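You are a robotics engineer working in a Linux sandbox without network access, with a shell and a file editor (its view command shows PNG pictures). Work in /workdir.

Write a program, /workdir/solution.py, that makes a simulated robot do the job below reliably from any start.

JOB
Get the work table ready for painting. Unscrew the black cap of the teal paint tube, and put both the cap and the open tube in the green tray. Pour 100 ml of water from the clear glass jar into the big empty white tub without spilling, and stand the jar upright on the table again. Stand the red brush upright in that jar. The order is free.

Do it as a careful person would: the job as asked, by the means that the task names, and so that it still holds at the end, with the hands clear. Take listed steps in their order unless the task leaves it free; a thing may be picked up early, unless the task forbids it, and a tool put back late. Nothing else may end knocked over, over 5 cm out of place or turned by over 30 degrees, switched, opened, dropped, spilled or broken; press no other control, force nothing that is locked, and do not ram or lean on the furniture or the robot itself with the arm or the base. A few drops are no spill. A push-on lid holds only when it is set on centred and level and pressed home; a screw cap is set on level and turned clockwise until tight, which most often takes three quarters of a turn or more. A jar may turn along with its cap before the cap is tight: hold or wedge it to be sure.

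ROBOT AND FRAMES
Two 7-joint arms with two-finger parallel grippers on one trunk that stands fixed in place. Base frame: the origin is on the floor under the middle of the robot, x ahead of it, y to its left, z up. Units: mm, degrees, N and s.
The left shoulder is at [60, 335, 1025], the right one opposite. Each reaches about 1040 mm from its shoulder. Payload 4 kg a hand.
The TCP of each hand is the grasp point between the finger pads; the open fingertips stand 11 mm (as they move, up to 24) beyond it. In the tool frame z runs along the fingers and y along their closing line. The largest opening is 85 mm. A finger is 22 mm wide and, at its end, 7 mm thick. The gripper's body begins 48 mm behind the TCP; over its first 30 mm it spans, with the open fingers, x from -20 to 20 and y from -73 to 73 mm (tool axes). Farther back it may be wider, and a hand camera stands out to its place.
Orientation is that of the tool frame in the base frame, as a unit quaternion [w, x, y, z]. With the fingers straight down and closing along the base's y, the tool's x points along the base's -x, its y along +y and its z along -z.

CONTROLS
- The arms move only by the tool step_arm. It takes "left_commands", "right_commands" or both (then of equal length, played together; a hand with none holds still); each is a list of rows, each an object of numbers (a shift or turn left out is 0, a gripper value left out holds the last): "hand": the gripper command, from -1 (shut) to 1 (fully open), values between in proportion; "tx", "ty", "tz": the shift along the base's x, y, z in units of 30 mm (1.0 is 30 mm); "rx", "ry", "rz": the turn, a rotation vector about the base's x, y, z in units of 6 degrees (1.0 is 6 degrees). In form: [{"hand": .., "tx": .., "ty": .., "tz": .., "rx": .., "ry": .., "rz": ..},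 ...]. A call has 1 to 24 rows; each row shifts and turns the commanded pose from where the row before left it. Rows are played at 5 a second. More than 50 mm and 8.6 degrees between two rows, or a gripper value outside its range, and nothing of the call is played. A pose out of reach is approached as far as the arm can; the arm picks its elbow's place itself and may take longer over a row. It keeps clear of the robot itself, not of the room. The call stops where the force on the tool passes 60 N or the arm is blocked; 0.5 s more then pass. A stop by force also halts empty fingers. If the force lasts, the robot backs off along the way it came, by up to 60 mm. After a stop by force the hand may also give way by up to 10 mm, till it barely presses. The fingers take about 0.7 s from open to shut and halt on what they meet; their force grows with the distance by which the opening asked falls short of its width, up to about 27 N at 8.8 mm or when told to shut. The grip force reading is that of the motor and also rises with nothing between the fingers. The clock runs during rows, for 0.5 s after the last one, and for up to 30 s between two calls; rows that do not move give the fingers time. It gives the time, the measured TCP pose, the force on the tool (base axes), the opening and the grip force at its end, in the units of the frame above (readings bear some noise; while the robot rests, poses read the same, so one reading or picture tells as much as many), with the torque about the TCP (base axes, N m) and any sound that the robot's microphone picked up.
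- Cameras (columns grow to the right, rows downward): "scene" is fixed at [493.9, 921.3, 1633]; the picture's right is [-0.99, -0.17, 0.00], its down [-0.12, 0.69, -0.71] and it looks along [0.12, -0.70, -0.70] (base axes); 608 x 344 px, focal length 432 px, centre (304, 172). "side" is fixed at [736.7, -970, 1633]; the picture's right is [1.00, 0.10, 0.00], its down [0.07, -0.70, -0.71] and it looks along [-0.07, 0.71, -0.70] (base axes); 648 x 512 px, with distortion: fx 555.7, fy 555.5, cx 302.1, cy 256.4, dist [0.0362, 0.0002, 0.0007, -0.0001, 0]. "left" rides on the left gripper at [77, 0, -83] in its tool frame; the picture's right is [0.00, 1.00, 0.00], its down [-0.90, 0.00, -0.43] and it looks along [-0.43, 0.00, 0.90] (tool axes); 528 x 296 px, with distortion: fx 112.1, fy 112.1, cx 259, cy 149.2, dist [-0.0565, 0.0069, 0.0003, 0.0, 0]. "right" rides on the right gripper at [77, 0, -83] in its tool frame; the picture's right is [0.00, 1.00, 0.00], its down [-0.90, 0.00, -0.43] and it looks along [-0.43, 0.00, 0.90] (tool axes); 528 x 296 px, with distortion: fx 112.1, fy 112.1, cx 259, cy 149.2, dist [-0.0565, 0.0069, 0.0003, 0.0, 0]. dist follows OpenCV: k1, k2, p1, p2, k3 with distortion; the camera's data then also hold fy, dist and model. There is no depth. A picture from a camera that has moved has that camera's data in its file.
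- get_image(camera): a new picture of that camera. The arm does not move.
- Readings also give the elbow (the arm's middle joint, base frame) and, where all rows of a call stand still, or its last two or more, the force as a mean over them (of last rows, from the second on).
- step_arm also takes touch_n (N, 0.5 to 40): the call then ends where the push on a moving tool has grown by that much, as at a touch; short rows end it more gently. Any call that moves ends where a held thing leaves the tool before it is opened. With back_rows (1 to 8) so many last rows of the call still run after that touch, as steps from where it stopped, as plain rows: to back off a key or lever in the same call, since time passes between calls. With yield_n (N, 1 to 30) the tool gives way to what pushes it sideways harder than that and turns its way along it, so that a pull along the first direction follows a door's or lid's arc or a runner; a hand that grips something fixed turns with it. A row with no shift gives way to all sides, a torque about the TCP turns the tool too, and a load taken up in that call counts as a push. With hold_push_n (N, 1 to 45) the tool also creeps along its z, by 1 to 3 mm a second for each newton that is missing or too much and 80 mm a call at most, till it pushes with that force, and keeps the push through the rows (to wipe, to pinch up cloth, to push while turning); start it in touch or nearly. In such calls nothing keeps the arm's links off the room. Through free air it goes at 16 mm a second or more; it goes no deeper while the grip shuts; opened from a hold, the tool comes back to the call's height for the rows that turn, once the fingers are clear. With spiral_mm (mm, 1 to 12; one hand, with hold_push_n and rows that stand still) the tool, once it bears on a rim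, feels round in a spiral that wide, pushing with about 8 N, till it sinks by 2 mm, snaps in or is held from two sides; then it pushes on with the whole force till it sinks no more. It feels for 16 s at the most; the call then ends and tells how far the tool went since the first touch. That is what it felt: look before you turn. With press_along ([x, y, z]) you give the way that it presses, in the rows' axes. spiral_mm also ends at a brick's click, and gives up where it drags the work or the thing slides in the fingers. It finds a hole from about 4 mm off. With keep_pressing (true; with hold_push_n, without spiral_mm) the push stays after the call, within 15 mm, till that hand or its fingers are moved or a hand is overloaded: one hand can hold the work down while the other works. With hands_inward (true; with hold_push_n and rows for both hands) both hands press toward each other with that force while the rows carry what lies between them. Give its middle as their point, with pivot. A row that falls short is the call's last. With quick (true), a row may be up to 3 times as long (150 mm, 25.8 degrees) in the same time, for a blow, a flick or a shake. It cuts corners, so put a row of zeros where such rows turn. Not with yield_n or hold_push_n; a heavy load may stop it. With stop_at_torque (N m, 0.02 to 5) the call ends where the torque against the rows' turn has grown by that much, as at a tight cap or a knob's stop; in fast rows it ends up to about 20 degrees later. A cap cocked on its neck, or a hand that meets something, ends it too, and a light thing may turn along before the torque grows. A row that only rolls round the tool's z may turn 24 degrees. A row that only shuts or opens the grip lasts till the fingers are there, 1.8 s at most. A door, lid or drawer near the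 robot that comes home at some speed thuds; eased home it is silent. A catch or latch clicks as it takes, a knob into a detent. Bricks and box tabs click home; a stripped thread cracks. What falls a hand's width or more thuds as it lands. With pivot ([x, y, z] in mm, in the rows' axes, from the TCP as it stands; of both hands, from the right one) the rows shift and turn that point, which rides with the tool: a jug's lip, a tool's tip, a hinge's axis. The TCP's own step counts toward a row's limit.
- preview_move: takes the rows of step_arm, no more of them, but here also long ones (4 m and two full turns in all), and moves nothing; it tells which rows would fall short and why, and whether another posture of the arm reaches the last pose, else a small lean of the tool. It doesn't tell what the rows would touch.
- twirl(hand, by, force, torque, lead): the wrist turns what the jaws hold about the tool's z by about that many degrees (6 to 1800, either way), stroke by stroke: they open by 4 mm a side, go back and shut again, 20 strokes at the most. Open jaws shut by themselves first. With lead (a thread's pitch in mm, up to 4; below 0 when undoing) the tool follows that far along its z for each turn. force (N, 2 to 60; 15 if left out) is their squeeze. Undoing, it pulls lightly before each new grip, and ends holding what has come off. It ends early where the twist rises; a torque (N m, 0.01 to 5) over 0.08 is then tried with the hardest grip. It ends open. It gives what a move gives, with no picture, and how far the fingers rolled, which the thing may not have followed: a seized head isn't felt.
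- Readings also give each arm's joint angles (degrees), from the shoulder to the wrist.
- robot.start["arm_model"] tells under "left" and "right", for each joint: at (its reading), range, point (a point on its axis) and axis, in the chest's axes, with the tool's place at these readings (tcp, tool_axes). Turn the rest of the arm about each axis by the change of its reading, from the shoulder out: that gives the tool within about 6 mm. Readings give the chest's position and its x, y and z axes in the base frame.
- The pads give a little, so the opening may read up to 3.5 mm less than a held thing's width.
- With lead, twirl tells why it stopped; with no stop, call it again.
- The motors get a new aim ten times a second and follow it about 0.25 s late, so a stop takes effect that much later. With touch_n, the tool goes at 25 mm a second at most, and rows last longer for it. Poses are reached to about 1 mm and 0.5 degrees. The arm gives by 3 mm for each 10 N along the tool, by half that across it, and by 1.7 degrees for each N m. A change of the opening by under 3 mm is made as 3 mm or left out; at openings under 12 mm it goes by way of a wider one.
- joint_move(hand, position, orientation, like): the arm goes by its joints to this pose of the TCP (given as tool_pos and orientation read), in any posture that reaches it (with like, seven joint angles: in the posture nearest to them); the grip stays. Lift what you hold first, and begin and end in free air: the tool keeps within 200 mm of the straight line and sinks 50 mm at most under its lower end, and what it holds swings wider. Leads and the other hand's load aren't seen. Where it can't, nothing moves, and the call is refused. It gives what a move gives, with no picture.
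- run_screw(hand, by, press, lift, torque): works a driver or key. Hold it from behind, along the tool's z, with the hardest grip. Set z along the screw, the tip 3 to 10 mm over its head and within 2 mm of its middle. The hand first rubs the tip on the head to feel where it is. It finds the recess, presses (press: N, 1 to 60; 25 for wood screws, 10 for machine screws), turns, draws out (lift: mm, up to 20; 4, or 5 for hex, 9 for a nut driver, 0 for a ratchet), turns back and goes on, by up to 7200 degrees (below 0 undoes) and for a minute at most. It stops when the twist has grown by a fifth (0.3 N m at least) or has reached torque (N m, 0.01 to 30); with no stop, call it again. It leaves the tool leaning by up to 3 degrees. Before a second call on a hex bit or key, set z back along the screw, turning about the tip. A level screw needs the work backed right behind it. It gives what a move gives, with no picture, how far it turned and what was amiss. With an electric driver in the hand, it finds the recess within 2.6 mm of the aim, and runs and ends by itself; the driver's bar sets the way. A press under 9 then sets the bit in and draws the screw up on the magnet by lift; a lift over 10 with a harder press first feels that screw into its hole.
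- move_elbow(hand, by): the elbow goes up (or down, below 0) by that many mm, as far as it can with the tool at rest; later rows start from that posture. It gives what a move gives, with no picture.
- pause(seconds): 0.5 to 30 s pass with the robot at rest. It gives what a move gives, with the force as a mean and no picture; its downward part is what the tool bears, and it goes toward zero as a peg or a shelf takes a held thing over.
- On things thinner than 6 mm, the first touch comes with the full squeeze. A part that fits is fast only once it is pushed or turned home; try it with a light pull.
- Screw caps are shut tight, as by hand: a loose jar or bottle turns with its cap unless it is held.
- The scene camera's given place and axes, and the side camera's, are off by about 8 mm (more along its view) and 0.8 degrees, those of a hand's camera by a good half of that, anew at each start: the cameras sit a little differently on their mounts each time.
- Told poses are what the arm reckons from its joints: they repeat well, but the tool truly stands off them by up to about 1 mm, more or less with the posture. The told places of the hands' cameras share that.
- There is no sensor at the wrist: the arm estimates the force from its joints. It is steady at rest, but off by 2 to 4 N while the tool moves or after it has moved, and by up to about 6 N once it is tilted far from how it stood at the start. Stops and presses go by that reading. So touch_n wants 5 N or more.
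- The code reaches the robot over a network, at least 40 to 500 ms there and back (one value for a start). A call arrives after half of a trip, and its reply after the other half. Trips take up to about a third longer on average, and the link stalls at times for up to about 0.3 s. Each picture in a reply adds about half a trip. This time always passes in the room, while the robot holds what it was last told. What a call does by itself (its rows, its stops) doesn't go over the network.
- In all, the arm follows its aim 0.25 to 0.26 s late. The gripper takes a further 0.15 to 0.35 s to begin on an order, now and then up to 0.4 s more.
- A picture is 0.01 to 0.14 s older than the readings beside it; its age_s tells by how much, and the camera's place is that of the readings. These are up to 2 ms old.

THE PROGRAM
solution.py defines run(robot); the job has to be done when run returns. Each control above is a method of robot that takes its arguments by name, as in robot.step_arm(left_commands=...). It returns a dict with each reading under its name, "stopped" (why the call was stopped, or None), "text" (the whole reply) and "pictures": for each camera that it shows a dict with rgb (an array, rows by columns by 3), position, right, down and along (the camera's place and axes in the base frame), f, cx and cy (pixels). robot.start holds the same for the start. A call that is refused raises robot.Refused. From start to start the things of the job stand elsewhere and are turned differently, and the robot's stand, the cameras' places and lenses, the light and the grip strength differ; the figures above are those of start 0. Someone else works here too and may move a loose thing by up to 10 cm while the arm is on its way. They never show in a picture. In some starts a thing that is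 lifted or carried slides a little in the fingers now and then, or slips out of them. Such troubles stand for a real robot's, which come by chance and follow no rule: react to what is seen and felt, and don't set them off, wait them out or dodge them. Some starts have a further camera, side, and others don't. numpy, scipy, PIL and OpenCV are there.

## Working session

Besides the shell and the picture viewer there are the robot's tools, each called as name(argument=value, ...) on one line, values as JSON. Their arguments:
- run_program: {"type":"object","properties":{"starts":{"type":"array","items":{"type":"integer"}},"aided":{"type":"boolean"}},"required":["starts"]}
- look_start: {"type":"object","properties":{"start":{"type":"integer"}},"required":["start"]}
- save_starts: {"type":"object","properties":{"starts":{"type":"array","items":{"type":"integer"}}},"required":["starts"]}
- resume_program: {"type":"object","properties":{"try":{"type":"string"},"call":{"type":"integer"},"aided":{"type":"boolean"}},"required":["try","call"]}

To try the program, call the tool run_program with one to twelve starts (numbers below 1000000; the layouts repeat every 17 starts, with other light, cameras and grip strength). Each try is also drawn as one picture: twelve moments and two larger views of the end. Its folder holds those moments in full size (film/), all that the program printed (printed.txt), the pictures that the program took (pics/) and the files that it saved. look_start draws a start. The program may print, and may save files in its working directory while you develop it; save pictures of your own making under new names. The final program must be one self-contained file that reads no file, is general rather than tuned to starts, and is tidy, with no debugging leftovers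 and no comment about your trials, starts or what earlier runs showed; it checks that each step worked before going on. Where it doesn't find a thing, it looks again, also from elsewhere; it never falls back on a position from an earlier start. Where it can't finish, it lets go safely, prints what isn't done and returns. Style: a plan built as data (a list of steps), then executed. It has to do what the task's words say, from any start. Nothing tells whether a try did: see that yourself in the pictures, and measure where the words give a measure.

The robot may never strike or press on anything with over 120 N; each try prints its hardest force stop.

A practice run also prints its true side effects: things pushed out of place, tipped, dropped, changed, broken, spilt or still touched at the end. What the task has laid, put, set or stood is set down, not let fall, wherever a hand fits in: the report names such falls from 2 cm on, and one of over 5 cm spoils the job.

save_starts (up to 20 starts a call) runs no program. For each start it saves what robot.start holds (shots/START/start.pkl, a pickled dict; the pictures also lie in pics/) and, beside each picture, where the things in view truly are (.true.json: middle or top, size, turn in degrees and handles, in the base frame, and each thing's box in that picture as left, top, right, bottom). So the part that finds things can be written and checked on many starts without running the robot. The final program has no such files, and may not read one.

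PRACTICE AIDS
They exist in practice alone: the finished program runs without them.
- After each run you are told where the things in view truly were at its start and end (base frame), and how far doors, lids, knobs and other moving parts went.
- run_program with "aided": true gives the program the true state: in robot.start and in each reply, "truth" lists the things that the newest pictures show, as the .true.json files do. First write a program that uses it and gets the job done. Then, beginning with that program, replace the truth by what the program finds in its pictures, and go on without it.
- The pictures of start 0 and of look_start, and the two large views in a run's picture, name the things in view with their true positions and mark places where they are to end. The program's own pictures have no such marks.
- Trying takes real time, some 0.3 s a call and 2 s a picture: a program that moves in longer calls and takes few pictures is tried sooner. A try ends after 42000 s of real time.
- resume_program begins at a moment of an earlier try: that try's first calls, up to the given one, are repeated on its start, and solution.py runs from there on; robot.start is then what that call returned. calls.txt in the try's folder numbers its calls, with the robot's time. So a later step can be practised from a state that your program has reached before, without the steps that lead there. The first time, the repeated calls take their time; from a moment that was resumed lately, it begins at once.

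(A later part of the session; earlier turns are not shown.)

```bash
cd /workdir; python3 -c "
import pickle, numpy as np, json, os
for s in range(17):
    d=pickle.load(open(f'shots/{s}/start.pkl','rb'))
    print('---',s, d['left_tool_pos'], d['right_tool_pos'], d['chest position'], list(d['pictures']))
    for c,p in d['pictures'].items():
        print('  ',c,p['rgb'].shape,p['position'],p['along'],p['f'],p['cx'],p['cy'],p.get('dist'),p.get('model'))
    th={}
    for c in d['pictures']:
        for t in json.load(open(f'shots/{s}/pics/000_{c}.true.json'))['things']:
            th[t['name']]=t
    for n,t in th.items():
        print('    ',{k:v for k,v in t.items() if k!='box'})
"
```

```text
--- 0 [438.4, 138.6, 1107.6] [429.4, -163.5, 1145.7] [0.0, -0.0, 1024.8] ['scene', 'right', 'left', 'side']
   scene (344, 608, 3) [ 493.9  921.3 1633. ] [ 0.1223 -0.6994 -0.7042] 432.3 304.0 172.0 None None
   right (296, 528, 3) [ 353.1 -164.2 1229.7] [ 4.309e-01  2.000e-04 -9.025e-01] 112.1 259.0 149.2 [-0.0565  0.0069  0.0003  0.      0.    ] radial
   left (296, 528, 3) [ 360.4  139.4 1190.4] [ 4.314e-01  2.000e-04 -9.021e-01] 112.1 259.0 149.2 [-0.0565  0.0069  0.0003  0.      0.    ] radial
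   side (512, 648, 3) [ 736.7 -970.  1633. ] [-0.0679  0.7099 -0.7011] 555.7 302.1 256.4 [ 0.0362  0.0002  0.0007 -0.0001  0.    ] radial
     {'name': 'paint tube', 'centre': [637.0, -127.0, 754.0], 'size': [38.0, 55.0, 149.0], 'yaw': 90.0, 'tilt': 85, 'foot_top_z': [726.0, 781.0]}
     {'name': 'letter tray', 'centre': [830.0, -310.0, 757.0], 'size': [300.0, 250.0, 35.0], 'yaw': 90.0, 'tilt': 0, 'foot_top_z': [740.0, 775.0]}
     {'name': 'rinsing jar', 'centre': [639.0, 29.0, 790.0], 'size': [80.0, 78.0, 100.0], 'yaw': 139.0, 'tilt': 0, 'foot_top_z': [740.0, 840.0]}
     {'name': 'mixing tub', 'centre': [586.0, 449.0, 819.0], 'size': [178.0, 174.0, 158.0], 'yaw': -42.0, 'tilt': 0, 'foot_top_z': [740.0, 898.0]}
     {'name': 'work table', 'top': [850.0, 0.0, 740.0], 'size': [740.0, 1160.0], 'yaw': 0.0}
     {'name': 'flat brush', 'centre': [921.0, 70.0, 855.0], 'size': [14.0, 10.0, 216.0], 'yaw': 110.0, 'tilt': 8, 'foot_top_z': [748.0, 963.0]}
--- 1 [346.6, 145.9, 1175.1] [346.1, -148.0, 1181.8] [0.0, -0.1, 1024.8] ['scene', 'right', 'left', 'side']
   scene (344, 608, 3) [1164.4 -790.3 1745.9] [-0.5104  0.554  -0.6577] 469.8 304.0 172.0 None None
   right (296, 528, 3) [ 269.9 -147.5 1265.9] [ 4.301e-01 -6.000e-04 -9.027e-01] 112.1 259.0 149.2 [-0.0565  0.0069  0.0003  0.      0.    ] radial
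   left (296, 528, 3) [ 269.   145.3 1257.9] [ 4.293e-01 -1.000e-04 -9.032e-01] 112.1 259.0 149.2 [-0.0565  0.0069  0.0003  0.      0.    ] radial
   side (512, 648, 3) [1038.9  918.  1657.4] [-0.3627 -0.7479 -0.5559] 720.8 302.1 256.4 [ 0.0362  0.0002  0.0007 -0.0001  0.    ] radial
     {'name': 'paint tube', 'centre': [587.0, -127.0, 754.0], 'size': [38.0, 55.0, 149.0], 'yaw': 90.0, 'tilt': 85, 'foot_top_z': [726.0, 781.0]}
     {'name': 'letter tray', 'centre': [780.0, -310.0, 757.0], 'size': [300.0, 250.0, 35.0], 'yaw': 90.0, 'tilt': 0, 'foot_top_z': [740.0, 775.0]}
     {'name': 'rinsing jar', 'centre': [586.0, 105.0, 790.0], 'size': [80.0, 78.0, 100.0], 'yaw': 121.0, 'tilt': 0, 'foot_top_z': [740.0, 840.0]}
     {'name': 'mixing tub', 'centre': [549.0, 371.0, 819.0], 'size': [178.0, 174.0, 158.0], 'yaw': -61.0, 'tilt': 0, 'foot_top_z': [740.0, 898.0]}
     {'name': 'work table', 'top': [800.0, 0.0, 740.0], 'size': [740.0, 1160.0], 'yaw': 0.0}
     {'name': 'flat brush', 'centre': [871.0, 70.0, 855.0], 'size': [14.0, 10.0, 216.0], 'yaw': 110.0, 'tilt': 8, 'foot_top_z': [748.0, 963.0]}
--- 2 [360.0, 109.1, 1143.2] [425.0, -176.2, 1154.1] [0.2, -0.1, 1024.8] ['scene', 'right', 'left', 'side']
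   scene (344, 608, 3) [ 905.5 -930.8 1672.3] [-0.2712  0.6778 -0.6834] 409.2 304.0 172.0 None None
   right (296, 528, 3) [ 347.5 -175.8 1238.2] [ 0.4284 -0.0016 -0.9036] 112.1 259.0 149.2 [-0.0565  0.0069  0.0003  0.      0.    ] radial
   left (296, 528, 3) [ 284.3  108.3 1226.2] [ 0.4298 -0.0018 -0.9029] 112.1 259.0 149.2 [-0.0565  0.0069  0.0003  0.      0.    ] radial
   side (512, 648, 3) [1456.  -506.7 1765.1] [-0.6912  0.2731 -0.669 ] 720.8 302.1 256.4 [ 0.0362  0.0002  0.0007 -0.0001  0.    ] radial
     {'name': 'paint tube', 'centre': [587.0, -127.0, 754.0], 'size': [38.0, 55.0, 149.0], 'yaw': 90.0, 'tilt': 85, 'foot_top_z': [726.0, 781.0]}
     {'name': 'letter tray', 'centre': [720.0, -381.0, 757.0], 'size': [300.0, 250.0, 35.0], 'yaw': -174.0, 'tilt': 0, 'foot_top_z': [740.0, 775.0]}
     {'name': 'rinsing jar', 'centre': [598.0, 27.0, 790.0], 'size': [80.0, 78.0, 100.0], 'yaw': 143.0, 'tilt': 0, 'foot_top_z': [740.0, 840.0]}
     {'name': 'mixing tub', 'centre': [509.0, 223.0, 819.0], 'size': [178.0, 174.0, 158.0], 'yaw': 93.0, 'tilt': 0, 'foot_top_z': [740.0, 898.0]}
     {'name': 'work table', 'top': [800.0, 0.0, 740.0], 'size': [740.0, 1160.0], 'yaw': 0.0}
     {'name': 'flat brush', 'centre': [871.0, 70.0, 855.0], 'size': [14.0, 10.0, 216.0], 'yaw': 110.0, 'tilt': 8, 'foot_top_z': [748.0, 963.0]}
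--- 3 [369.0, 74.2, 1155.7] [383.2, -253.7, 1196.8] [0.1, -0.0, 1024.8] ['scene', 'right', 'left', 'side']
   scene (344, 608, 3) [ 623.  -881.4 1875.8] [-0.0954  0.5544 -0.8268] 371.7 304.0 172.0 None None
   right (296, 528, 3) [ 307.3 -254.1 1280.9] [ 4.314e-01 -6.000e-04 -9.021e-01] 112.1 259.0 149.2 [-0.0565  0.0069  0.0003  0.      0.    ] radial
   left (296, 528, 3) [ 290.6   74.6 1238.7] [ 4.305e-01 -9.000e-04 -9.025e-01] 112.1 259.0 149.2 [-0.0565  0.0069  0.0003  0.      0.    ] radial
   side (512, 648, 3) [1212.7 -644.2 1876.8] [-0.5656  0.3796 -0.7321] 720.8 302.1 256.4 [ 0.0362  0.0002  0.0007 -0.0001  0.    ] radial
     {'name': 'paint tube', 'centre': [537.0, -177.0, 754.0], 'size': [38.0, 55.0, 149.0], 'yaw': 90.0, 'tilt': 85, 'foot_top_z': [726.0, 781.0]}
     {'name': 'letter tray', 'centre': [602.0, -429.0, 757.0], 'size': [300.0, 250.0, 35.0], 'yaw': 170.0, 'tilt': 0, 'foot_top_z': [740.0, 775.0]}
     {'name': 'rinsing jar', 'centre': [394.0, -48.0, 790.0], 'size': [80.0, 78.0, 100.0], 'yaw': -169.0, 'tilt': 0, 'foot_top_z': [740.0, 840.0]}
     {'name': 'mixing tub', 'centre': [438.0, 331.0, 819.0], 'size': [178.0, 174.0, 158.0], 'yaw': -100.0, 'tilt': 0, 'foot_top_z': [740.0, 898.0]}
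     {'name': 'work table', 'top': [750.0, -50.0, 740.0], 'size': [740.0, 1160.0], 'yaw': 0.0}
     {'name': 'flat brush', 'centre': [821.0, 20.0, 855.0], 'size': [14.0, 10.0, 216.0], 'yaw': 110.0, 'tilt': 8, 'foot_top_z': [748.0, 963.0]}
--- 4 [343.9, 152.2, 1195.1] [431.3, -159.8, 1146.3] [-0.0, 0.2, 1024.8] ['scene', 'right', 'left', 'side']
   scene (344, 608, 3) [ 198.9  992.7 1631. ] [ 0.2224 -0.7564 -0.6152] 472.6 304.0 172.0 None None
   right (296, 528, 3) [ 355.4 -159.7 1230.2] [ 0.4303 -0.0019 -0.9027] 112.1 259.0 149.2 [-0.0565  0.0069  0.0003  0.      0.    ] radial
   left (296, 528, 3) [ 266.   151.3 1278.3] [ 4.302e-01 -9.000e-04 -9.027e-01] 112.1 259.0 149.2 [-0.0565  0.0069  0.0003  0.      0.    ] radial
   side (512, 648, 3) [1390.8 -660.4 1631.7] [-0.7092  0.448  -0.5444] 720.8 302.1 256.4 [ 0.0362  0.0002  0.0007 -0.0001  0.    ] radial
     {'name': 'paint tube', 'centre': [537.0, -77.0, 754.0], 'size': [38.0, 55.0, 149.0], 'yaw': 90.0, 'tilt': 85, 'foot_top_z': [726.0, 781.0]}
     {'name': 'letter tray', 'centre': [583.0, -356.0, 757.0], 'size': [300.0, 250.0, 35.0], 'yaw': -154.0, 'tilt': 0, 'foot_top_z': [740.0, 775.0]}
     {'name': 'rinsing jar', 'centre': [393.0, 131.0, 790.0], 'size': [80.0, 78.0, 100.0], 'yaw': -57.0, 'tilt': 0, 'foot_top_z': [740.0, 840.0]}
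     {'name': 'mixing tub', 'centre': [457.0, 330.0, 819.0], 'size': [178.0, 174.0, 158.0], 'yaw': -126.0, 'tilt': 0, 'foot_top_z': [740.0, 898.0]}
     {'name': 'work table', 'top': [750.0, 50.0, 740.0], 'size': [740.0, 1160.0], 'yaw': 0.0}
     {'name': 'flat brush', 'centre': [821.0, 120.0, 855.0], 'size': [14.0, 10.0, 216.0], 'yaw': 110.0, 'tilt': 8, 'foot_top_z': [748.0, 963.0]}
     {'name': 'tube cap', 'centre': [590.0, -23.0, 760.0], 'size': [37.0, 37.0, 24.0], 'yaw': 90.0, 'tilt': 85, 'foot_top_z': [739.0, 781.0]}
     {'name': 'yellow paint pot lid', 'centre': [665.0, -30.0, 789.0], 'size': [77.0, 77.0, 13.0], 'yaw': -90.0, 'tilt': 0, 'foot_top_z': [782.0, 795.0]}
--- 5 [355.6, 122.7, 1182.6] [425.3, -174.7, 1107.9] [0.1, 0.1, 1024.8] ['scene', 'right', 'left', 'side']
   scene (344, 608, 3) [ 785.7 -987.1 1662.3] [-0.153   0.7125 -0.6847] 361.1 304.0 172.0 None None
   right (296, 528, 3) [ 349.4 -174.9 1191.1] [ 4.322e-01 -1.000e-04 -9.018e-01] 112.1 259.0 149.2 [-0.0565  0.0069  0.0003  0.      0.    ] radial
   left (296, 528, 3) [ 277.6  123.5 1265.9] [ 4.300e-01 -7.000e-04 -9.028e-01] 112.1 259.0 149.2 [-0.0565  0.0069  0.0003  0.      0.    ] radial
   side (512, 648, 3) [1295.9 -516.1 1899.5] [-0.5701  0.2978 -0.7657] 667.4 302.1 256.4 [ 0.0362  0.0002  0.0007 -0.0001  0.    ] radial
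     {'name': 'paint tube', 'centre': [587.0, -127.0, 754.0], 'size': [38.0, 55.0, 149.0], 'yaw': 90.0, 'tilt': 85, 'foot_top_z': [726.0, 781.0]}
     {'name': 'letter tray', 'centre': [716.0, -448.0, 757.0], 'size': [300.0, 250.0, 35.0], 'yaw': -169.0, 'tilt': 0, 'foot_top_z': [740.0, 775.0]}
     {'name': 'rinsing jar', 'centre': [553.0, 78.0, 790.0], 'size': [80.0, 78.0, 100.0], 'yaw': 23.0, 'tilt': 0, 'foot_top_z': [740.0, 840.0]}
     {'name': 'mixing tub', 'centre': [520.0, 421.0, 819.0], 'size': [178.0, 174.0, 158.0], 'yaw': 126.0, 'tilt': 0, 'foot_top_z': [740.0, 898.0]}
     {'name': 'work table', 'top': [800.0, 0.0, 740.0], 'size': [740.0, 1160.0], 'yaw': 0.0}
     {'name': 'flat brush', 'centre': [871.0, 70.0, 855.0], 'size': [14.0, 10.0, 216.0], 'yaw': 110.0, 'tilt': 8, 'foot_top_z': [748.0, 963.0]}
     {'name': 'tube cap', 'centre': [640.0, -73.0, 760.0], 'size': [37.0, 37.0, 24.0], 'yaw': 90.0, 'tilt': 85, 'foot_top_z': [739.0, 781.0]}
     {'name': 'yellow paint pot lid', 'centre': [715.0, -80.0, 789.0], 'size': [77.0, 77.0, 13.0], 'yaw': -90.0, 'tilt': 0, 'foot_top_z': [782.0, 795.0]}
--- 6 [418.9, 189.4, 1157.5] [354.7, -126.0, 1169.9] [-0.0, -0.1, 1024.7] ['scene', 'right', 'left', 'side']
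   scene (344, 608, 3) [ 815.3 -755.5 1828.4] [-0.1762  0.57   -0.8025] 381.0 304.0 172.0 None None
   right (296, 528, 3) [ 276.9 -126.2 1254. ] [ 4.315e-01 -4.000e-04 -9.022e-01] 112.1 259.0 149.2 [-0.0565  0.0069  0.0003  0.      0.    ] radial
   left (296, 528, 3) [ 343.4  190.2 1240.5] [ 0.4314  0.001  -0.9022] 112.1 259.0 149.2 [-0.0565  0.0069  0.0003  0.      0.    ] radial
   side (512, 648, 3) [ 193.8 1107.9 1928.4] [ 0.2579 -0.6696 -0.6965] 720.8 302.1 256.4 [ 0.0362  0.0002  0.0007 -0.0001  0.    ] radial
     {'name': 'paint tube', 'centre': [587.0, -77.0, 754.0], 'size': [38.0, 55.0, 149.0], 'yaw': 90.0, 'tilt': 85, 'foot_top_z': [726.0, 781.0]}
     {'name': 'letter tray', 'centre': [780.0, -260.0, 757.0], 'size': [300.0, 250.0, 35.0], 'yaw': 90.0, 'tilt': 0, 'foot_top_z': [740.0, 775.0]}
     {'name': 'rinsing jar', 'centre': [571.0, 166.0, 790.0], 'size': [80.0, 78.0, 100.0], 'yaw': -1.0, 'tilt': 0, 'foot_top_z': [740.0, 840.0]}
     {'name': 'mixing tub', 'centre': [546.0, 357.0, 819.0], 'size': [178.0, 174.0, 158.0], 'yaw': 173.0, 'tilt': 0, 'foot_top_z': [740.0, 898.0]}
     {'name': 'work table', 'top': [800.0, 50.0, 740.0], 'size': [740.0, 1160.0], 'yaw': 0.0}
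     {'name': 'flat brush', 'centre': [871.0, 120.0, 855.0], 'size': [14.0, 10.0, 216.0], 'yaw': 110.0, 'tilt': 8, 'foot_top_z': [748.0, 963.0]}
--- 7 [342.5, 156.6, 1213.6] [412.3, -205.0, 1108.0] [0.0, 0.0, 1024.7] ['scene', 'right', 'left', 'side']
   scene (344, 608, 3) [  749.8 -1027.7  1714.1] [-0.1673  0.7109 -0.6831] 357.7 304.0 172.0 None None
   right (296, 528, 3) [ 335.2 -204.  1191.5] [ 4.333e-01  9.000e-04 -9.012e-01] 112.1 259.0 149.2 [-0.0565  0.0069  0.0003  0.      0.    ] radial
   left (296, 528, 3) [ 265.5  155.1 1296.9] [ 0.4303  0.0028 -0.9027] 112.1 259.0 149.2 [-0.0565  0.0069  0.0003  0.      0.    ] radial
   side (512, 648, 3) [ 526.2  927.7 1713.7] [-0.044  -0.6982 -0.7145] 720.8 302.1 256.4 [ 0.0362  0.0002  0.0007 -0.0001  0.    ] radial
     {'name': 'paint tube', 'centre': [537.0, -177.0, 754.0], 'size': [38.0, 55.0, 149.0], 'yaw': 90.0, 'tilt': 85, 'foot_top_z': [726.0, 781.0]}
     {'name': 'letter tray', 'centre': [730.0, -360.0, 757.0], 'size': [300.0, 250.0, 35.0], 'yaw': 90.0, 'tilt': 0, 'foot_top_z': [740.0, 775.0]}
     {'name': 'rinsing jar', 'centre': [408.0, 55.0, 790.0], 'size': [80.0, 78.0, 100.0], 'yaw': 133.0, 'tilt': 0, 'foot_top_z': [740.0, 840.0]}
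     {'name': 'mixing tub', 'centre': [459.0, 375.0, 819.0], 'size': [178.0, 174.0, 158.0], 'yaw': 107.0, 'tilt': 0, 'foot_top_z': [740.0, 898.0]}
     {'name': 'work table', 'top': [750.0, -50.0, 740.0], 'size': [740.0, 1160.0], 'yaw': 0.0}
     {'name': 'flat brush', 'centre': [821.0, 20.0, 855.0], 'size': [14.0, 10.0, 216.0], 'yaw': 110.0, 'tilt': 8, 'foot_top_z': [748.0, 963.0]}
     {'name': 'tube cap', 'centre': [590.0, -123.0, 760.0], 'size': [37.0, 37.0, 24.0], 'yaw': 90.0, 'tilt': 85, 'foot_top_z': [739.0, 781.0]}
     {'name': 'yellow paint pot lid', 'centre': [665.0, -130.0, 789.0], 'size': [77.0, 77.0, 13.0], 'yaw': -90.0, 'tilt': 0, 'foot_top_z': [782.0, 795.0]}
     {'name': 'yellow paint pot', 'centre': [665.0, -130.0, 766.0], 'size': [70.0, 70.0, 52.0], 'yaw': -90.0, 'tilt': 0, 'foot_top_z': [740.0, 792.0]}
--- 8 [345.6, 148.5, 1190.2] [358.0, -117.5, 1204.8] [0.1, -0.1, 1024.9] ['scene', 'right', 'left', 'side']
   scene (344, 608, 3) [1097.6 -741.  1864.2] [-0.4423  0.5081 -0.7391] 437.6 304.0 172.0 None None
   right (296, 528, 3) [ 280.4 -117.3 1289. ] [ 4.303e-01 -2.000e-04 -9.027e-01] 112.1 259.0 149.2 [-0.0565  0.0069  0.0003  0.      0.    ] radial
   left (296, 528, 3) [ 270.2  148.6 1273.3] [ 4.296e-01  2.000e-04 -9.030e-01] 112.1 259.0 149.2 [-0.0565  0.0069  0.0003  0.      0.    ] radial
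   side (512, 648, 3) [  394.6 -1022.9  1592.4] [ 0.1028  0.7377 -0.6673] 560.6 302.1 256.4 [ 0.0362  0.0002  0.0007 -0.0001  0.    ] radial
     {'name': 'paint tube', 'centre': [587.0, -127.0, 754.0], 'size': [38.0, 55.0, 149.0], 'yaw': 90.0, 'tilt': 85, 'foot_top_z': [726.0, 781.0]}
     {'name': 'letter tray', 'centre': [780.0, -310.0, 757.0], 'size': [300.0, 250.0, 35.0], 'yaw': 90.0, 'tilt': 0, 'foot_top_z': [740.0, 775.0]}
     {'name': 'rinsing jar', 'centre': [450.0, 69.0, 790.0], 'size': [80.0, 78.0, 100.0], 'yaw': 73.0, 'tilt': 0, 'foot_top_z': [740.0, 840.0]}
     {'name': 'mixing tub', 'centre': [491.0, 415.0, 819.0], 'size': [178.0, 174.0, 158.0], 'yaw': 115.0, 'tilt': 0, 'foot_top_z': [740.0, 898.0]}
     {'name': 'work table', 'top': [800.0, 0.0, 740.0], 'size': [740.0, 1160.0], 'yaw': 0.0}
     {'name': 'flat brush', 'centre': [871.0, 70.0, 855.0], 'size': [14.0, 10.0, 216.0], 'yaw': 110.0, 'tilt': 8, 'foot_top_z': [748.0, 963.0]}
--- 9 [425.3, 172.9, 1107.1] [345.3, -147.3, 1180.7] [-0.0, -0.0, 1024.8] ['scene', 'right', 'left', 'side']
   scene (344, 608, 3) [ 541.   991.3 1585. ] [-0.0125 -0.814  -0.5808] 472.6 304.0 172.0 None None
   right (296, 528, 3) [ 268.2 -148.1 1264.5] [ 4.286e-01 -5.000e-04 -9.035e-01] 112.1 259.0 149.2 [-0.0565  0.0069  0.0003  0.      0.    ] radial
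   left (296, 528, 3) [ 348.9  173.9 1190. ] [ 0.43   -0.0016 -0.9029] 112.1 259.0 149.2 [-0.0565  0.0069  0.0003  0.      0.    ] radial
   side (512, 648, 3) [ 803.1 -841.5 1886.5] [-0.1568  0.5444 -0.824 ] 592.1 302.1 256.4 [ 0.0362  0.0002  0.0007 -0.0001  0.    ] radial
     {'name': 'paint tube', 'centre': [587.0, -177.0, 754.0], 'size': [38.0, 55.0, 149.0], 'yaw': 90.0, 'tilt': 85, 'foot_top_z': [726.0, 781.0]}
     {'name': 'letter tray', 'centre': [780.0, -360.0, 757.0], 'size': [300.0, 250.0, 35.0], 'yaw': 90.0, 'tilt': 0, 'foot_top_z': [740.0, 775.0]}
     {'name': 'rinsing jar', 'centre': [461.0, 20.0, 790.0], 'size': [80.0, 78.0, 100.0], 'yaw': 23.0, 'tilt': 0, 'foot_top_z': [740.0, 840.0]}
     {'name': 'mixing tub', 'centre': [540.0, 248.0, 819.0], 'size': [178.0, 174.0, 158.0], 'yaw': -51.0, 'tilt': 0, 'foot_top_z': [740.0, 898.0]}
     {'name': 'work table', 'top': [800.0, -50.0, 740.0], 'size': [740.0, 1160.0], 'yaw': 0.0}
     {'name': 'flat brush', 'centre': [871.0, 20.0, 855.0], 'size': [14.0, 10.0, 216.0], 'yaw': 110.0, 'tilt': 8, 'foot_top_z': [748.0, 963.0]}
     {'name': 'gesso pot lid', 'centre': [710.0, 58.0, 789.0], 'size': [77.0, 77.0, 13.0], 'yaw': -90.0, 'tilt': 0, 'foot_top_z': [782.0, 795.0]}
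     {'name': 'varnish pot lid', 'centre': [745.0, 160.0, 789.0], 'size': [77.0, 77.0, 13.0], 'yaw': -90.0, 'tilt': 0, 'foot_top_z': [782.0, 795.0]}
--- 10 [353.5, 128.5, 1150.9] [339.7, -161.9, 1200.7] [0.1, 0.1, 1024.7] ['scene', 'right', 'left', 'side']
   scene (344, 608, 3) [  990.1 -1026.9  1581.3] [-0.342   0.7337 -0.5872] 430.5 304.0 172.0 None None
   right (296, 528, 3) [ 262.8 -162.5 1284.5] [ 4.316e-01 -7.000e-04 -9.021e-01] 112.1 259.0 149.2 [-0.0565  0.0069  0.0003  0.      0.    ] radial
   left (296, 528, 3) [ 276.7  129.5 1233.9] [ 4.308e-01 -6.000e-04 -9.024e-01] 112.1 259.0 149.2 [-0.0565  0.0069  0.0003  0.      0.    ] radial
   side (512, 648, 3) [ 189.8 -924.  1580.2] [ 0.2844  0.6706 -0.6852] 560.4 302.1 256.4 [ 0.0362  0.0002  0.0007 -0.0001  0.    ] radial
     {'name': 'paint tube', 'centre': [587.0, -127.0, 754.0], 'size': [38.0, 55.0, 149.0], 'yaw': 90.0, 'tilt': 85, 'foot_top_z': [726.0, 781.0]}
     {'name': 'letter tray', 'centre': [693.0, -433.0, 757.0], 'size': [300.0, 250.0, 35.0], 'yaw': 18.0, 'tilt': 0, 'foot_top_z': [740.0, 775.0]}
     {'name': 'rinsing jar', 'centre': [510.0, 12.0, 790.0], 'size': [80.0, 78.0, 100.0], 'yaw': 94.0, 'tilt': 0, 'foot_top_z': [740.0, 840.0]}
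     {'name': 'mixing tub', 'centre': [489.0, 226.0, 819.0], 'size': [178.0, 174.0, 158.0], 'yaw': -72.0, 'tilt': 0, 'foot_top_z': [740.0, 898.0]}
     {'name': 'work table', 'top': [800.0, 0.0, 740.0], 'size': [740.0, 1160.0], 'yaw': 0.0}
     {'name': 'flat brush', 'centre': [871.0, 70.0, 855.0], 'size': [14.0, 10.0, 216.0], 'yaw': 110.0, 'tilt': 8, 'foot_top_z': [748.0, 963.0]}
--- 11 [435.6, 146.8, 1107.4] [341.6, -157.5, 1210.1] [0.0, -0.1, 1024.6] ['scene', 'right', 'left', 'side']
   scene (344, 608, 3) [ 981.1 -759.1 1891.4] [-0.316   0.5347 -0.7838] 472.6 304.0 172.0 None None
   right (296, 528, 3) [ 264.  -157.5 1293.8] [ 0.4309 -0.0012 -0.9024] 112.1 259.0 149.2 [-0.0565  0.0069  0.0003  0.      0.    ] radial
   left (296, 528, 3) [ 359.8  146.8 1190.1] [ 0.4298 -0.003  -0.9029] 112.1 259.0 149.2 [-0.0565  0.0069  0.0003  0.      0.    ] radial
   side (512, 648, 3) [ 376.4 -798.3 1843.9] [ 0.1118  0.5091 -0.8534] 490.7 302.1 256.4 [ 0.0362  0.0002  0.0007 -0.0001  0.    ] radial
     {'name': 'paint tube', 'centre': [537.0, -177.0, 754.0], 'size': [38.0, 55.0, 149.0], 'yaw': 90.0, 'tilt': 85, 'foot_top_z': [726.0, 781.0]}
     {'name': 'letter tray', 'centre': [667.0, -410.0, 757.0], 'size': [300.0, 250.0, 35.0], 'yaw': 2.0, 'tilt': 0, 'foot_top_z': [740.0, 775.0]}
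     {'name': 'rinsing jar', 'centre': [534.0, 36.0, 790.0], 'size': [80.0, 78.0, 100.0], 'yaw': -72.0, 'tilt': 0, 'foot_top_z': [740.0, 840.0]}
     {'name': 'mixing tub', 'centre': [491.0, 379.0, 819.0], 'size': [178.0, 174.0, 158.0], 'yaw': 47.0, 'tilt': 0, 'foot_top_z': [740.0, 898.0]}
     {'name': 'work table', 'top': [750.0, -50.0, 740.0], 'size': [740.0, 1160.0], 'yaw': 0.0}
     {'name': 'flat brush', 'centre': [821.0, 20.0, 855.0], 'size': [14.0, 10.0, 216.0], 'yaw': 110.0, 'tilt': 8, 'foot_top_z': [748.0, 963.0]}
     {'name': 'gesso pot lid', 'centre': [660.0, 58.0, 789.0], 'size': [77.0, 77.0, 13.0], 'yaw': -90.0, 'tilt': 0, 'foot_top_z': [782.0, 795.0]}
     {'name': 'varnish pot lid', 'centre': [695.0, 160.0, 789.0], 'size': [77.0, 77.0, 13.0], 'yaw': -90.0, 'tilt': 0, 'foot_top_z': [782.0, 795.0]}
     {'name': 'gesso pot', 'centre': [660.0, 58.0, 766.0], 'size': [70.0, 70.0, 52.0], 'yaw': -90.0, 'tilt': 0, 'foot_top_z': [740.0, 792.0]}
     {'name': 'varnish pot', 'centre': [695.0, 160.0, 766.0], 'size': [70.0, 70.0, 52.0], 'yaw': -90.0, 'tilt': 0, 'foot_top_z': [740.0, 792.0]}
     {'name': 'small spray bottle trigger', 'centre': [830.0, 224.0, 920.0], 'handles': [[830.0, 218.0, 915.0]], 'moves': 'turns', 'axis': [1.0, 0.0, 0.0], 'pivot': [830.0, 229.0, 943.0], 'now': -0.0, 'shut_open': [0.0, 20.0]}
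     {'name': 'sponge', 'centre': [685.0, 270.0, 756.0], 'corners': [[721.0, 310.0, 743.0], [634.0, 288.0, 743.0], [649.0, 230.0, 757.0], [736.0, 252.0, 769.0]], 'top_z': 772.0}
--- 12 [421.6, 183.2, 1146.6] [414.0, -200.0, 1141.5] [-0.1, 0.2, 1024.9] ['scene', 'right', 'left', 'side']
   scene (344, 608, 3) [1445.9 -728.3 1521.1] [-0.7368  0.4639 -0.4918] 472.6 304.0 172.0 None None
   right (296, 528, 3) [ 336.7 -201.  1225.1] [ 4.325e-01  6.000e-04 -9.016e-01] 112.1 259.0 149.2 [-0.0565  0.0069  0.0003  0.      0.    ] radial
   left (296, 528, 3) [ 345.2  184.3 1229.5] [ 0.4317 -0.0012 -0.9019] 112.1 259.0 149.2 [-0.0565  0.0069  0.0003  0.      0.    ] radial
   side (512, 648, 3) [ 697.3 -754.5 1889.9] [-0.0994  0.5061 -0.8567] 588.7 302.1 256.4 [ 0.0362  0.0002  0.0007 -0.0001  0.    ] radial
     {'name': 'paint tube', 'centre': [537.0, -127.0, 754.0], 'size': [38.0, 55.0, 149.0], 'yaw': 90.0, 'tilt': 85, 'foot_top_z': [726.0, 781.0]}
     {'name': 'letter tray', 'centre': [651.0, -392.0, 757.0], 'size': [300.0, 250.0, 35.0], 'yaw': 19.0, 'tilt': 0, 'foot_top_z': [740.0, 775.0]}
     {'name': 'rinsing jar', 'centre': [482.0, 45.0, 790.0], 'size': [80.0, 78.0, 100.0], 'yaw': 32.0, 'tilt': 0, 'foot_top_z': [740.0, 840.0]}
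     {'name': 'mixing tub', 'centre': [481.0, 307.0, 819.0], 'size': [178.0, 174.0, 158.0], 'yaw': 115.0, 'tilt': 0, 'foot_top_z': [740.0, 898.0]}
     {'name': 'work table', 'top': [750.0, 0.0, 740.0], 'size': [740.0, 1160.0], 'yaw': 0.0}
     {'name': 'flat brush', 'centre': [821.0, 70.0, 855.0], 'size': [14.0, 10.0, 216.0], 'yaw': 110.0, 'tilt': 8, 'foot_top_z': [748.0, 963.0]}
     {'name': 'gesso pot lid', 'centre': [660.0, 108.0, 789.0], 'size': [77.0, 77.0, 13.0], 'yaw': -90.0, 'tilt': 0, 'foot_top_z': [782.0, 795.0]}
     {'name': 'tube cap', 'centre': [590.0, -73.0, 760.0], 'size': [37.0, 37.0, 24.0], 'yaw': 90.0, 'tilt': 85, 'foot_top_z': [739.0, 781.0]}
     {'name': 'yellow paint pot lid', 'centre': [665.0, -80.0, 789.0], 'size': [77.0, 77.0, 13.0], 'yaw': -90.0, 'tilt': 0, 'foot_top_z': [782.0, 795.0]}
     {'name': 'varnish pot lid', 'centre': [695.0, 210.0, 789.0], 'size': [77.0, 77.0, 13.0], 'yaw': -90.0, 'tilt': 0, 'foot_top_z': [782.0, 795.0]}
--- 13 [359.4, 109.5, 1173.2] [389.7, -244.3, 1188.1] [0.0, -0.0, 1024.7] ['scene', 'right', 'left', 'side']
   scene (344, 608, 3) [ 330.1 1011.9 1568.6] [ 0.1658 -0.8277 -0.5361] 472.6 304.0 172.0 None None
   right (296, 528, 3) [ 313.2 -243.9 1271.9] [ 0.431  -0.0017 -0.9024] 112.1 259.0 149.2 [-0.0565  0.0069  0.0003  0.      0.    ] radial
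   left (296, 528, 3) [ 281.5  108.9 1256.2] [ 0.4311 -0.002  -0.9023] 112.1 259.0 149.2 [-0.0565  0.0069  0.0003  0.      0.    ] radial
   side (512, 648, 3) [ 998.1  653.2 1957.4] [-0.352  -0.5294 -0.7719] 720.8 302.1 256.4 [ 0.0362  0.0002  0.0007 -0.0001  0.    ] radial
     {'name': 'paint tube', 'centre': [587.0, -127.0, 754.0], 'size': [38.0, 55.0, 149.0], 'yaw': 90.0, 'tilt': 85, 'foot_top_z': [726.0, 781.0]}
     {'name': 'letter tray', 'centre': [565.0, -391.0, 757.0], 'size': [300.0, 250.0, 35.0], 'yaw': 13.0, 'tilt': 0, 'foot_top_z': [740.0, 775.0]}
     {'name': 'rinsing jar', 'centre': [443.0, -92.0, 790.0], 'size': [80.0, 78.0, 100.0], 'yaw': 115.0, 'tilt': 0, 'foot_top_z': [740.0, 840.0]}
     {'name': 'mixing tub', 'centre': [505.0, 253.0, 819.0], 'size': [178.0, 174.0, 158.0], 'yaw': 87.0, 'tilt': 0, 'foot_top_z': [740.0, 898.0]}
     {'name': 'work table', 'top': [800.0, 0.0, 740.0], 'size': [740.0, 1160.0], 'yaw': 0.0}
     {'name': 'flat brush', 'centre': [871.0, 70.0, 855.0], 'size': [14.0, 10.0, 216.0], 'yaw': 110.0, 'tilt': 8, 'foot_top_z': [748.0, 963.0]}
--- 14 [422.6, 181.4, 1159.1] [422.1, -182.6, 1107.0] [0.1, 0.3, 1025.1] ['scene', 'right', 'left', 'side']
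   scene (344, 608, 3) [1162.4 -730.  1772.3] [-0.4937  0.5313 -0.6884] 459.3 304.0 172.0 None None
   right (296, 528, 3) [ 345.4 -183.2 1190.9] [ 4.295e-01 -3.000e-04 -9.031e-01] 112.1 259.0 149.2 [-0.0565  0.0069  0.0003  0.      0.    ] radial
   left (296, 528, 3) [ 345.2  182.2 1242.1] [ 4.299e-01 -9.000e-04 -9.029e-01] 112.1 259.0 149.2 [-0.0565  0.0069  0.0003  0.      0.    ] radial
   side (512, 648, 3) [ 128.   950.2 1576.1] [ 0.3297 -0.7373 -0.5896] 720.8 302.1 256.4 [ 0.0362  0.0002  0.0007 -0.0001  0.    ] radial
     {'name': 'paint tube', 'centre': [587.0, -77.0, 754.0], 'size': [38.0, 55.0, 149.0], 'yaw': 90.0, 'tilt': 85, 'foot_top_z': [726.0, 781.0]}
     {'name': 'letter tray', 'centre': [734.0, -356.0, 757.0], 'size': [300.0, 250.0, 35.0], 'yaw': -90.0, 'tilt': 0, 'foot_top_z': [740.0, 775.0]}
     {'name': 'rinsing jar', 'centre': [447.0, 158.0, 790.0], 'size': [80.0, 78.0, 100.0], 'yaw': 37.0, 'tilt': 0, 'foot_top_z': [740.0, 840.0]}
     {'name': 'mixing tub', 'centre': [502.0, 377.0, 819.0], 'size': [178.0, 174.0, 158.0], 'yaw': 155.0, 'tilt': 0, 'foot_top_z': [740.0, 898.0]}
     {'name': 'work table', 'top': [800.0, 50.0, 740.0], 'size': [740.0, 1160.0], 'yaw': 0.0}
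     {'name': 'flat brush', 'centre': [871.0, 120.0, 855.0], 'size': [14.0, 10.0, 216.0], 'yaw': 110.0, 'tilt': 8, 'foot_top_z': [748.0, 963.0]}
     {'name': 'tube cap', 'centre': [640.0, -23.0, 760.0], 'size': [37.0, 37.0, 24.0], 'yaw': 90.0, 'tilt': 85, 'foot_top_z': [739.0, 781.0]}
--- 15 [347.4, 143.5, 1156.8] [400.2, -226.5, 1139.6] [-0.0, -0.0, 1024.8] ['scene', 'right', 'left', 'side']
   scene (344, 608, 3) [1598.6 -535.8 1578.1] [-0.7877  0.3303 -0.5201] 472.6 304.0 172.0 None None
   right (296, 528, 3) [ 322.7 -227.1 1223.6] [ 0.4313  0.0014 -0.9022] 112.1 259.0 149.2 [-0.0565  0.0069  0.0003  0.      0.    ] radial
   left (296, 528, 3) [ 272.1  144.2 1240. ] [ 0.4302  0.0019 -0.9028] 112.1 259.0 149.2 [-0.0565  0.0069  0.0003  0.      0.    ] radial
   side (512, 648, 3) [ 601.  -706.2 1936.7] [ 0.036   0.4526 -0.891 ] 530.9 302.1 256.4 [ 0.0362  0.0002  0.0007 -0.0001  0.    ] radial
     {'name': 'paint tube', 'centre': [587.0, -127.0, 754.0], 'size': [38.0, 55.0, 149.0], 'yaw': 90.0, 'tilt': 85, 'foot_top_z': [726.0, 781.0]}
     {'name': 'letter tray', 'centre': [763.0, -375.0, 757.0], 'size': [300.0, 250.0, 35.0], 'yaw': -87.0, 'tilt': 0, 'foot_top_z': [740.0, 775.0]}
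     {'name': 'rinsing jar', 'centre': [491.0, 35.0, 790.0], 'size': [80.0, 78.0, 100.0], 'yaw': 14.0, 'tilt': 0, 'foot_top_z': [740.0, 840.0]}
     {'name': 'mixing tub', 'centre': [505.0, 364.0, 819.0], 'size': [178.0, 174.0, 158.0], 'yaw': -9.0, 'tilt': 0, 'foot_top_z': [740.0, 898.0]}
     {'name': 'work table', 'top': [800.0, 0.0, 740.0], 'size': [740.0, 1160.0], 'yaw': 0.0}
     {'name': 'flat brush', 'centre': [871.0, 70.0, 855.0], 'size': [14.0, 10.0, 216.0], 'yaw': 110.0, 'tilt': 8, 'foot_top_z': [748.0, 963.0]}
--- 16 [385.3, 250.5, 1163.5] [438.8, -138.0, 1138.1] [0.1, 0.1, 1024.9] ['scene', 'right', 'left', 'side']
   scene (344, 608, 3) [ 864.2 -933.1 1628.7] [-0.2346  0.7235 -0.6493] 372.4 304.0 172.0 None None
   right (296, 528, 3) [ 362.4 -138.2 1221.4] [ 4.305e-01  4.000e-04 -9.025e-01] 112.1 259.0 149.2 [-0.0565  0.0069  0.0003  0.      0.    ] radial
   left (296, 528, 3) [ 307.5  251.5 1246.6] [ 4.312e-01  1.000e-04 -9.023e-01] 112.1 259.0 149.2 [-0.0565  0.0069  0.0003  0.      0.    ] radial
   side (512, 648, 3) [1520.  -555.1 1629.8] [-0.7365  0.3997 -0.5458] 696.0 302.1 256.4 [ 0.0362  0.0002  0.0007 -0.0001  0.    ] radial
     {'name': 'paint tube', 'centre': [587.0, -77.0, 754.0], 'size': [38.0, 55.0, 149.0], 'yaw': 90.0, 'tilt': 85, 'foot_top_z': [726.0, 781.0]}
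     {'name': 'letter tray', 'centre': [679.0, -382.0, 757.0], 'size': [300.0, 250.0, 35.0], 'yaw': -91.0, 'tilt': 0, 'foot_top_z': [740.0, 775.0]}
     {'name': 'rinsing jar', 'centre': [552.0, 233.0, 790.0], 'size': [80.0, 78.0, 100.0], 'yaw': 118.0, 'tilt': 0, 'foot_top_z': [740.0, 840.0]}
     {'name': 'mixing tub', 'centre': [496.0, 474.0, 819.0], 'size': [178.0, 174.0, 158.0], 'yaw': -39.0, 'tilt': 0, 'foot_top_z': [740.0, 898.0]}
     {'name': 'work table', 'top': [800.0, 50.0, 740.0], 'size': [740.0, 1160.0], 'yaw': 0.0}
     {'name': 'flat brush', 'centre': [871.0, 120.0, 855.0], 'size': [14.0, 10.0, 216.0], 'yaw': 110.0, 'tilt': 8, 'foot_top_z': [748.0, 963.0]}
     {'name': 'tube cap', 'centre': [640.0, -23.0, 760.0], 'size': [37.0, 37.0, 24.0], 'yaw': 90.0, 'tilt': 85, 'foot_top_z': [739.0, 781.0]}
```

```bash
cd /workdir; mkdir -p v; cat > mont.py <<'E'
import sys, cv2, numpy as np
def mont(files, out, cols=2, scale=1.0, labels=None):
    ims=[cv2.imread(f) if isinstance(f,str) else f for f in files]
    ims=[cv2.resize(i,None,fx=scale,fy=scale,interpolation=cv2.INTER_CUBIC) for i in ims]
    h=max(i.shape[0] for i in ims); w=max(i.shape[1] for i in ims)
    rows=(len(ims)+cols-1)//cols
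    M=np.zeros((rows*h,cols*w,3),np.uint8)
    for k,i in enumerate(ims):
        r,c=divmod(k,cols)
        M[r*h:r*h+i.shape[0],c*w:c*w+i.shape[1]]=i
        lab=labels[k] if labels else (files[k][-28:] if isinstance(files[k],str) else str(k))
        cv2.putText(M,lab,(c*w+3,r*h+14),cv2.FONT_HERSHEY_SIMPLEX,0.45,(0,255,255),1)
    cv2.imwrite(out,M)
if __name__=='__main__':
    mont(sys.argv[4:],sys.argv[1],int(sys.argv[2]),float(sys.argv[3]))
E
python3 mont.py v/a.png 3 1 shots/{0,1,2,3,4,5,6,7,8}/pics/000_scene.png; python3 mont.py v/b.png 3 1 shots/{9,10,11,12,13,14,15,16}/pics/000_scene.png
```

```text
(no output)
```

View /workdir/v/a.png

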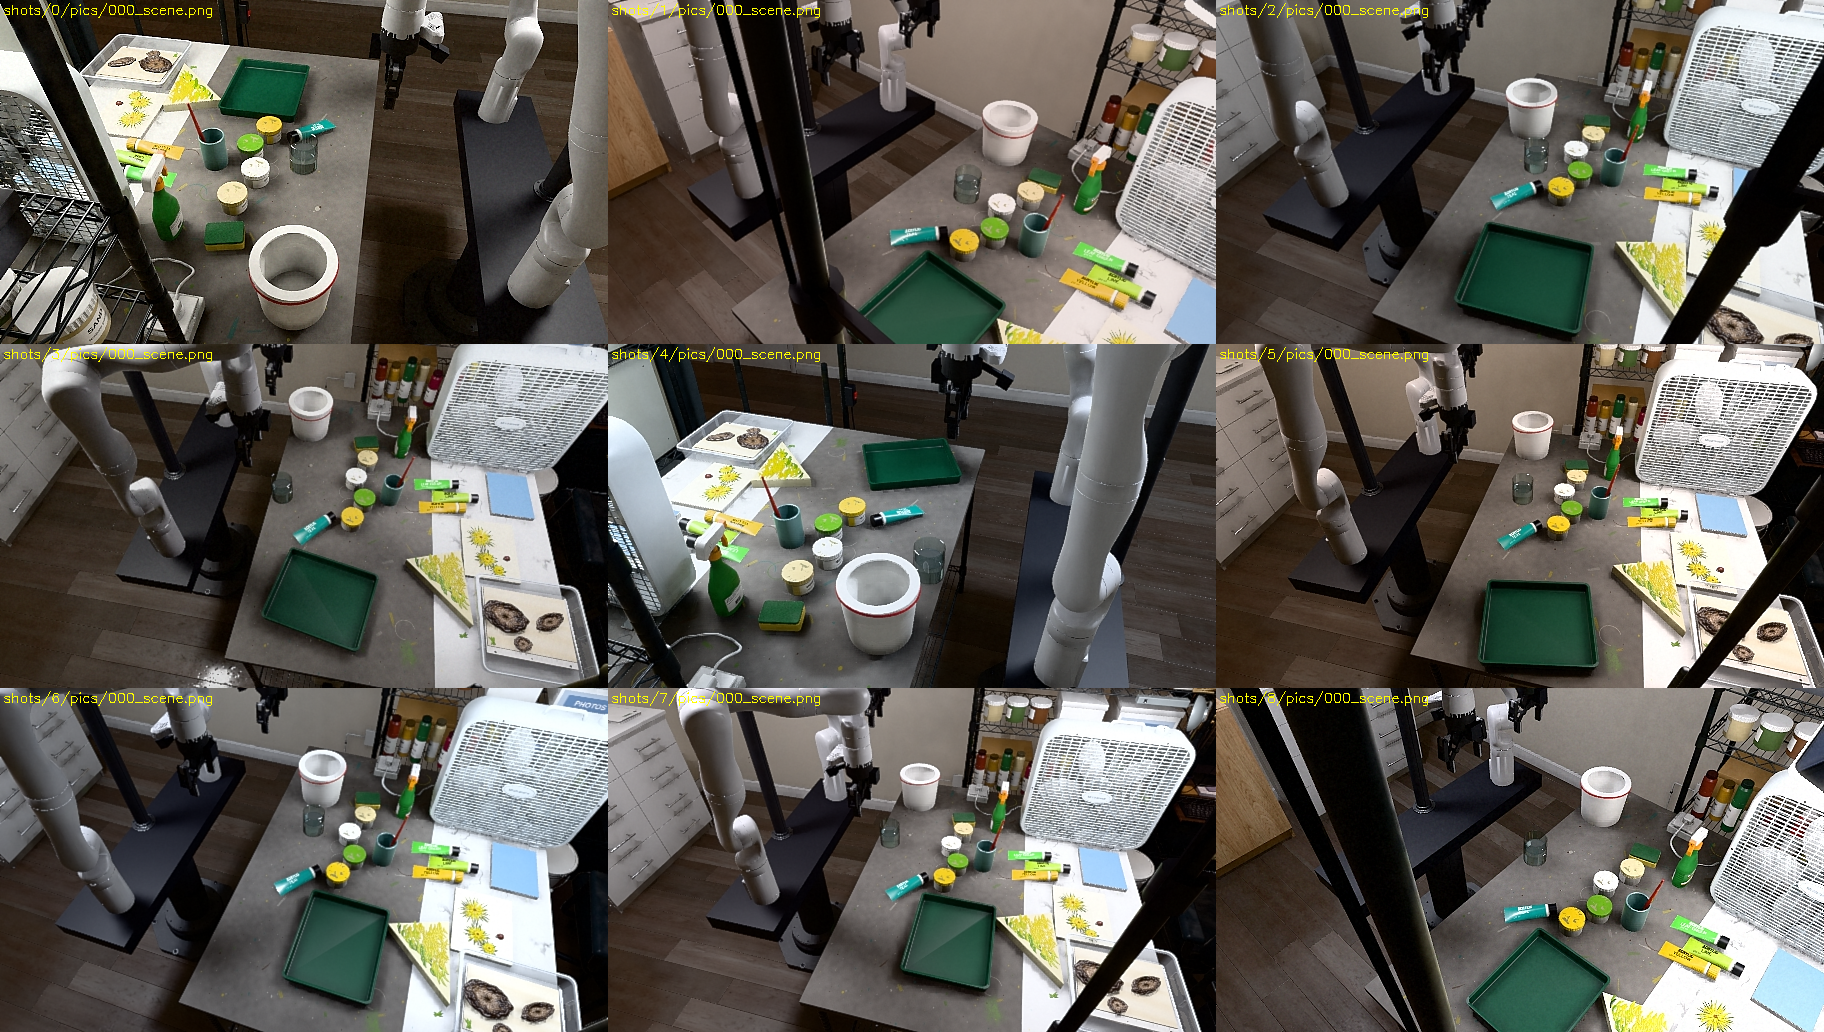

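View /workdir/v/b.png

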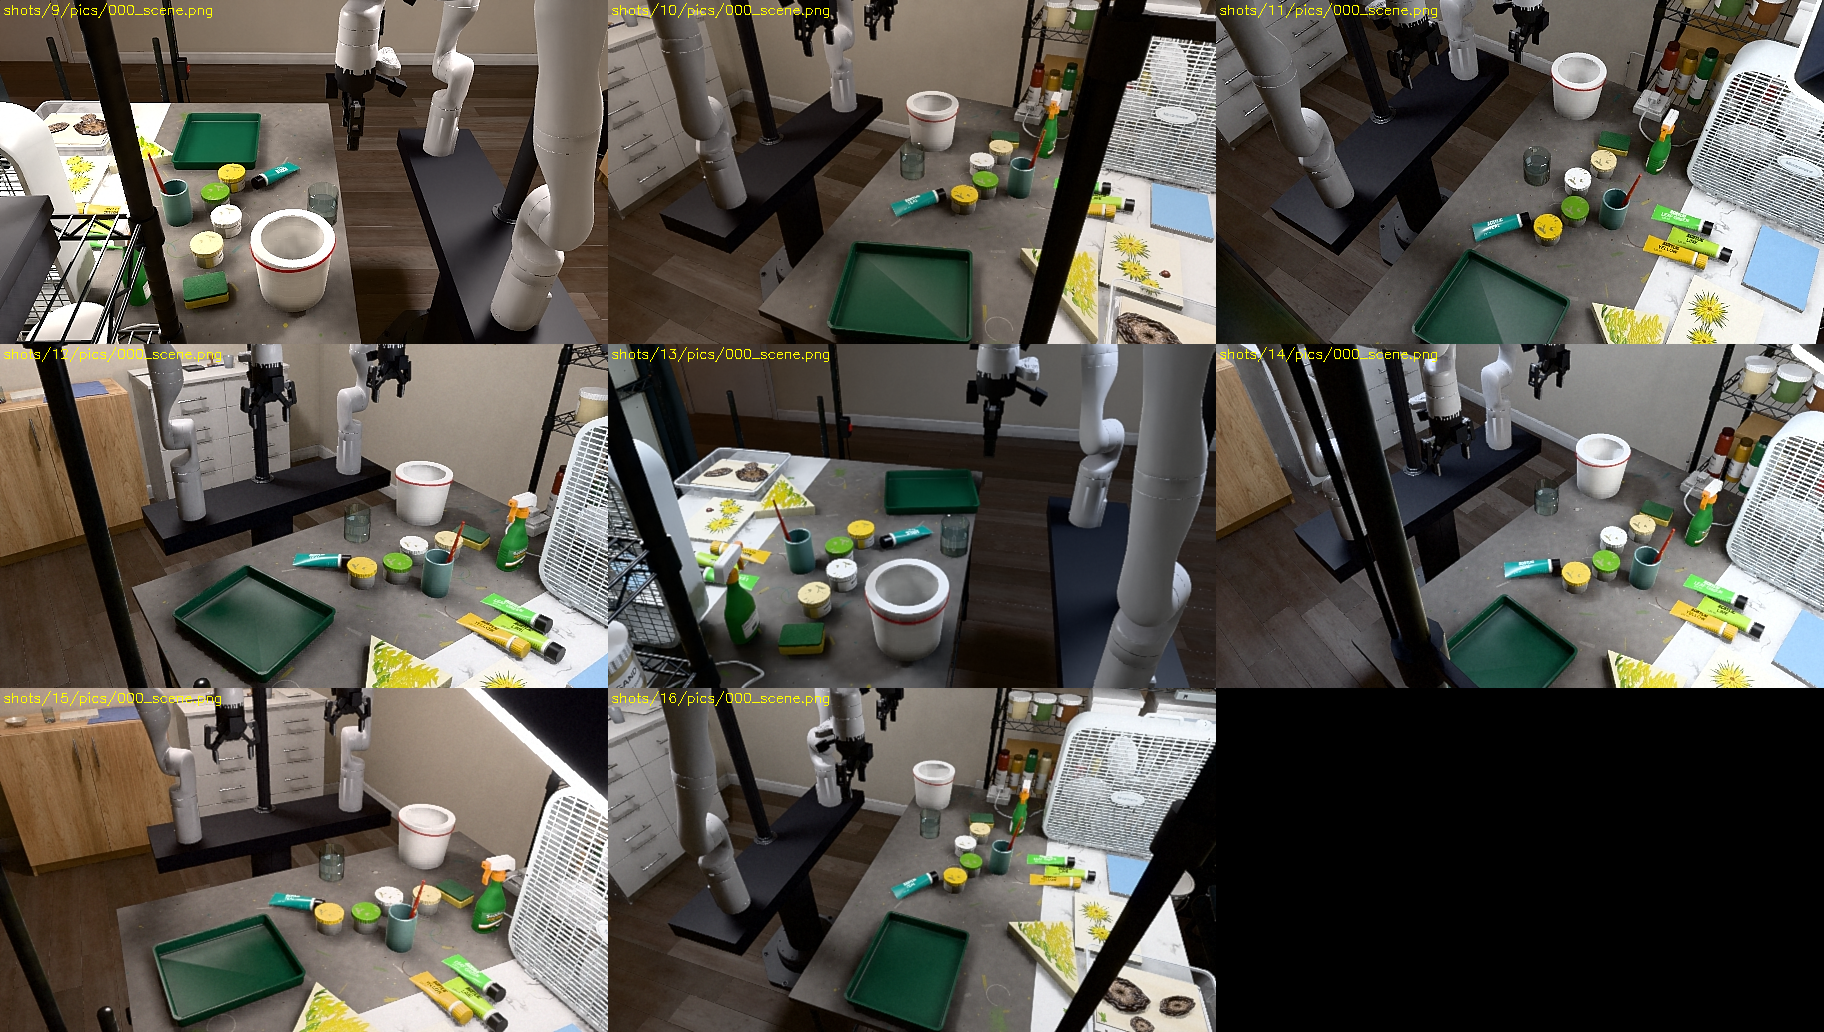

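```bash
cd /workdir; python3 mont.py v/a.png 3 1 shots/{1,2,3,4,5,6}/pics/000_side.png; cat > crops.py <<'E'
import json, cv2, numpy as np, sys
from mont import mont
name=sys.argv[1]; cam=sys.argv[2]; R=int(sys.argv[3]); sc=float(sys.argv[4])
ims=[];labs=[]
for s in range(17):
    t=[t for t in json.load(open(f'shots/{s}/pics/000_{cam}.true.json'))['things'] if t['name']==name]
    if not t: continue
    b=t[0]['box']; cx=(b[0]+b[2])//2; cy=(b[1]+b[3])//2
    im=cv2.imread(f'shots/{s}/pics/000_{cam}.png')
    im=cv2.copyMakeBorder(im,R,R,R,R,cv2.BORDER_CONSTANT)
    ims.append(im[cy:cy+2*R,cx:cx+2*R]); labs.append(str(s))
mont(ims,sys.argv[5],6,sc,labs)
E
python3 crops.py 'rinsing jar' side 38 4 v/b.png; python3 crops.py 'paint tube' side 50 3 v/c.png; python3 crops.py 'flat brush' side 75 2 v/d.png
```

```text
(no output)
```

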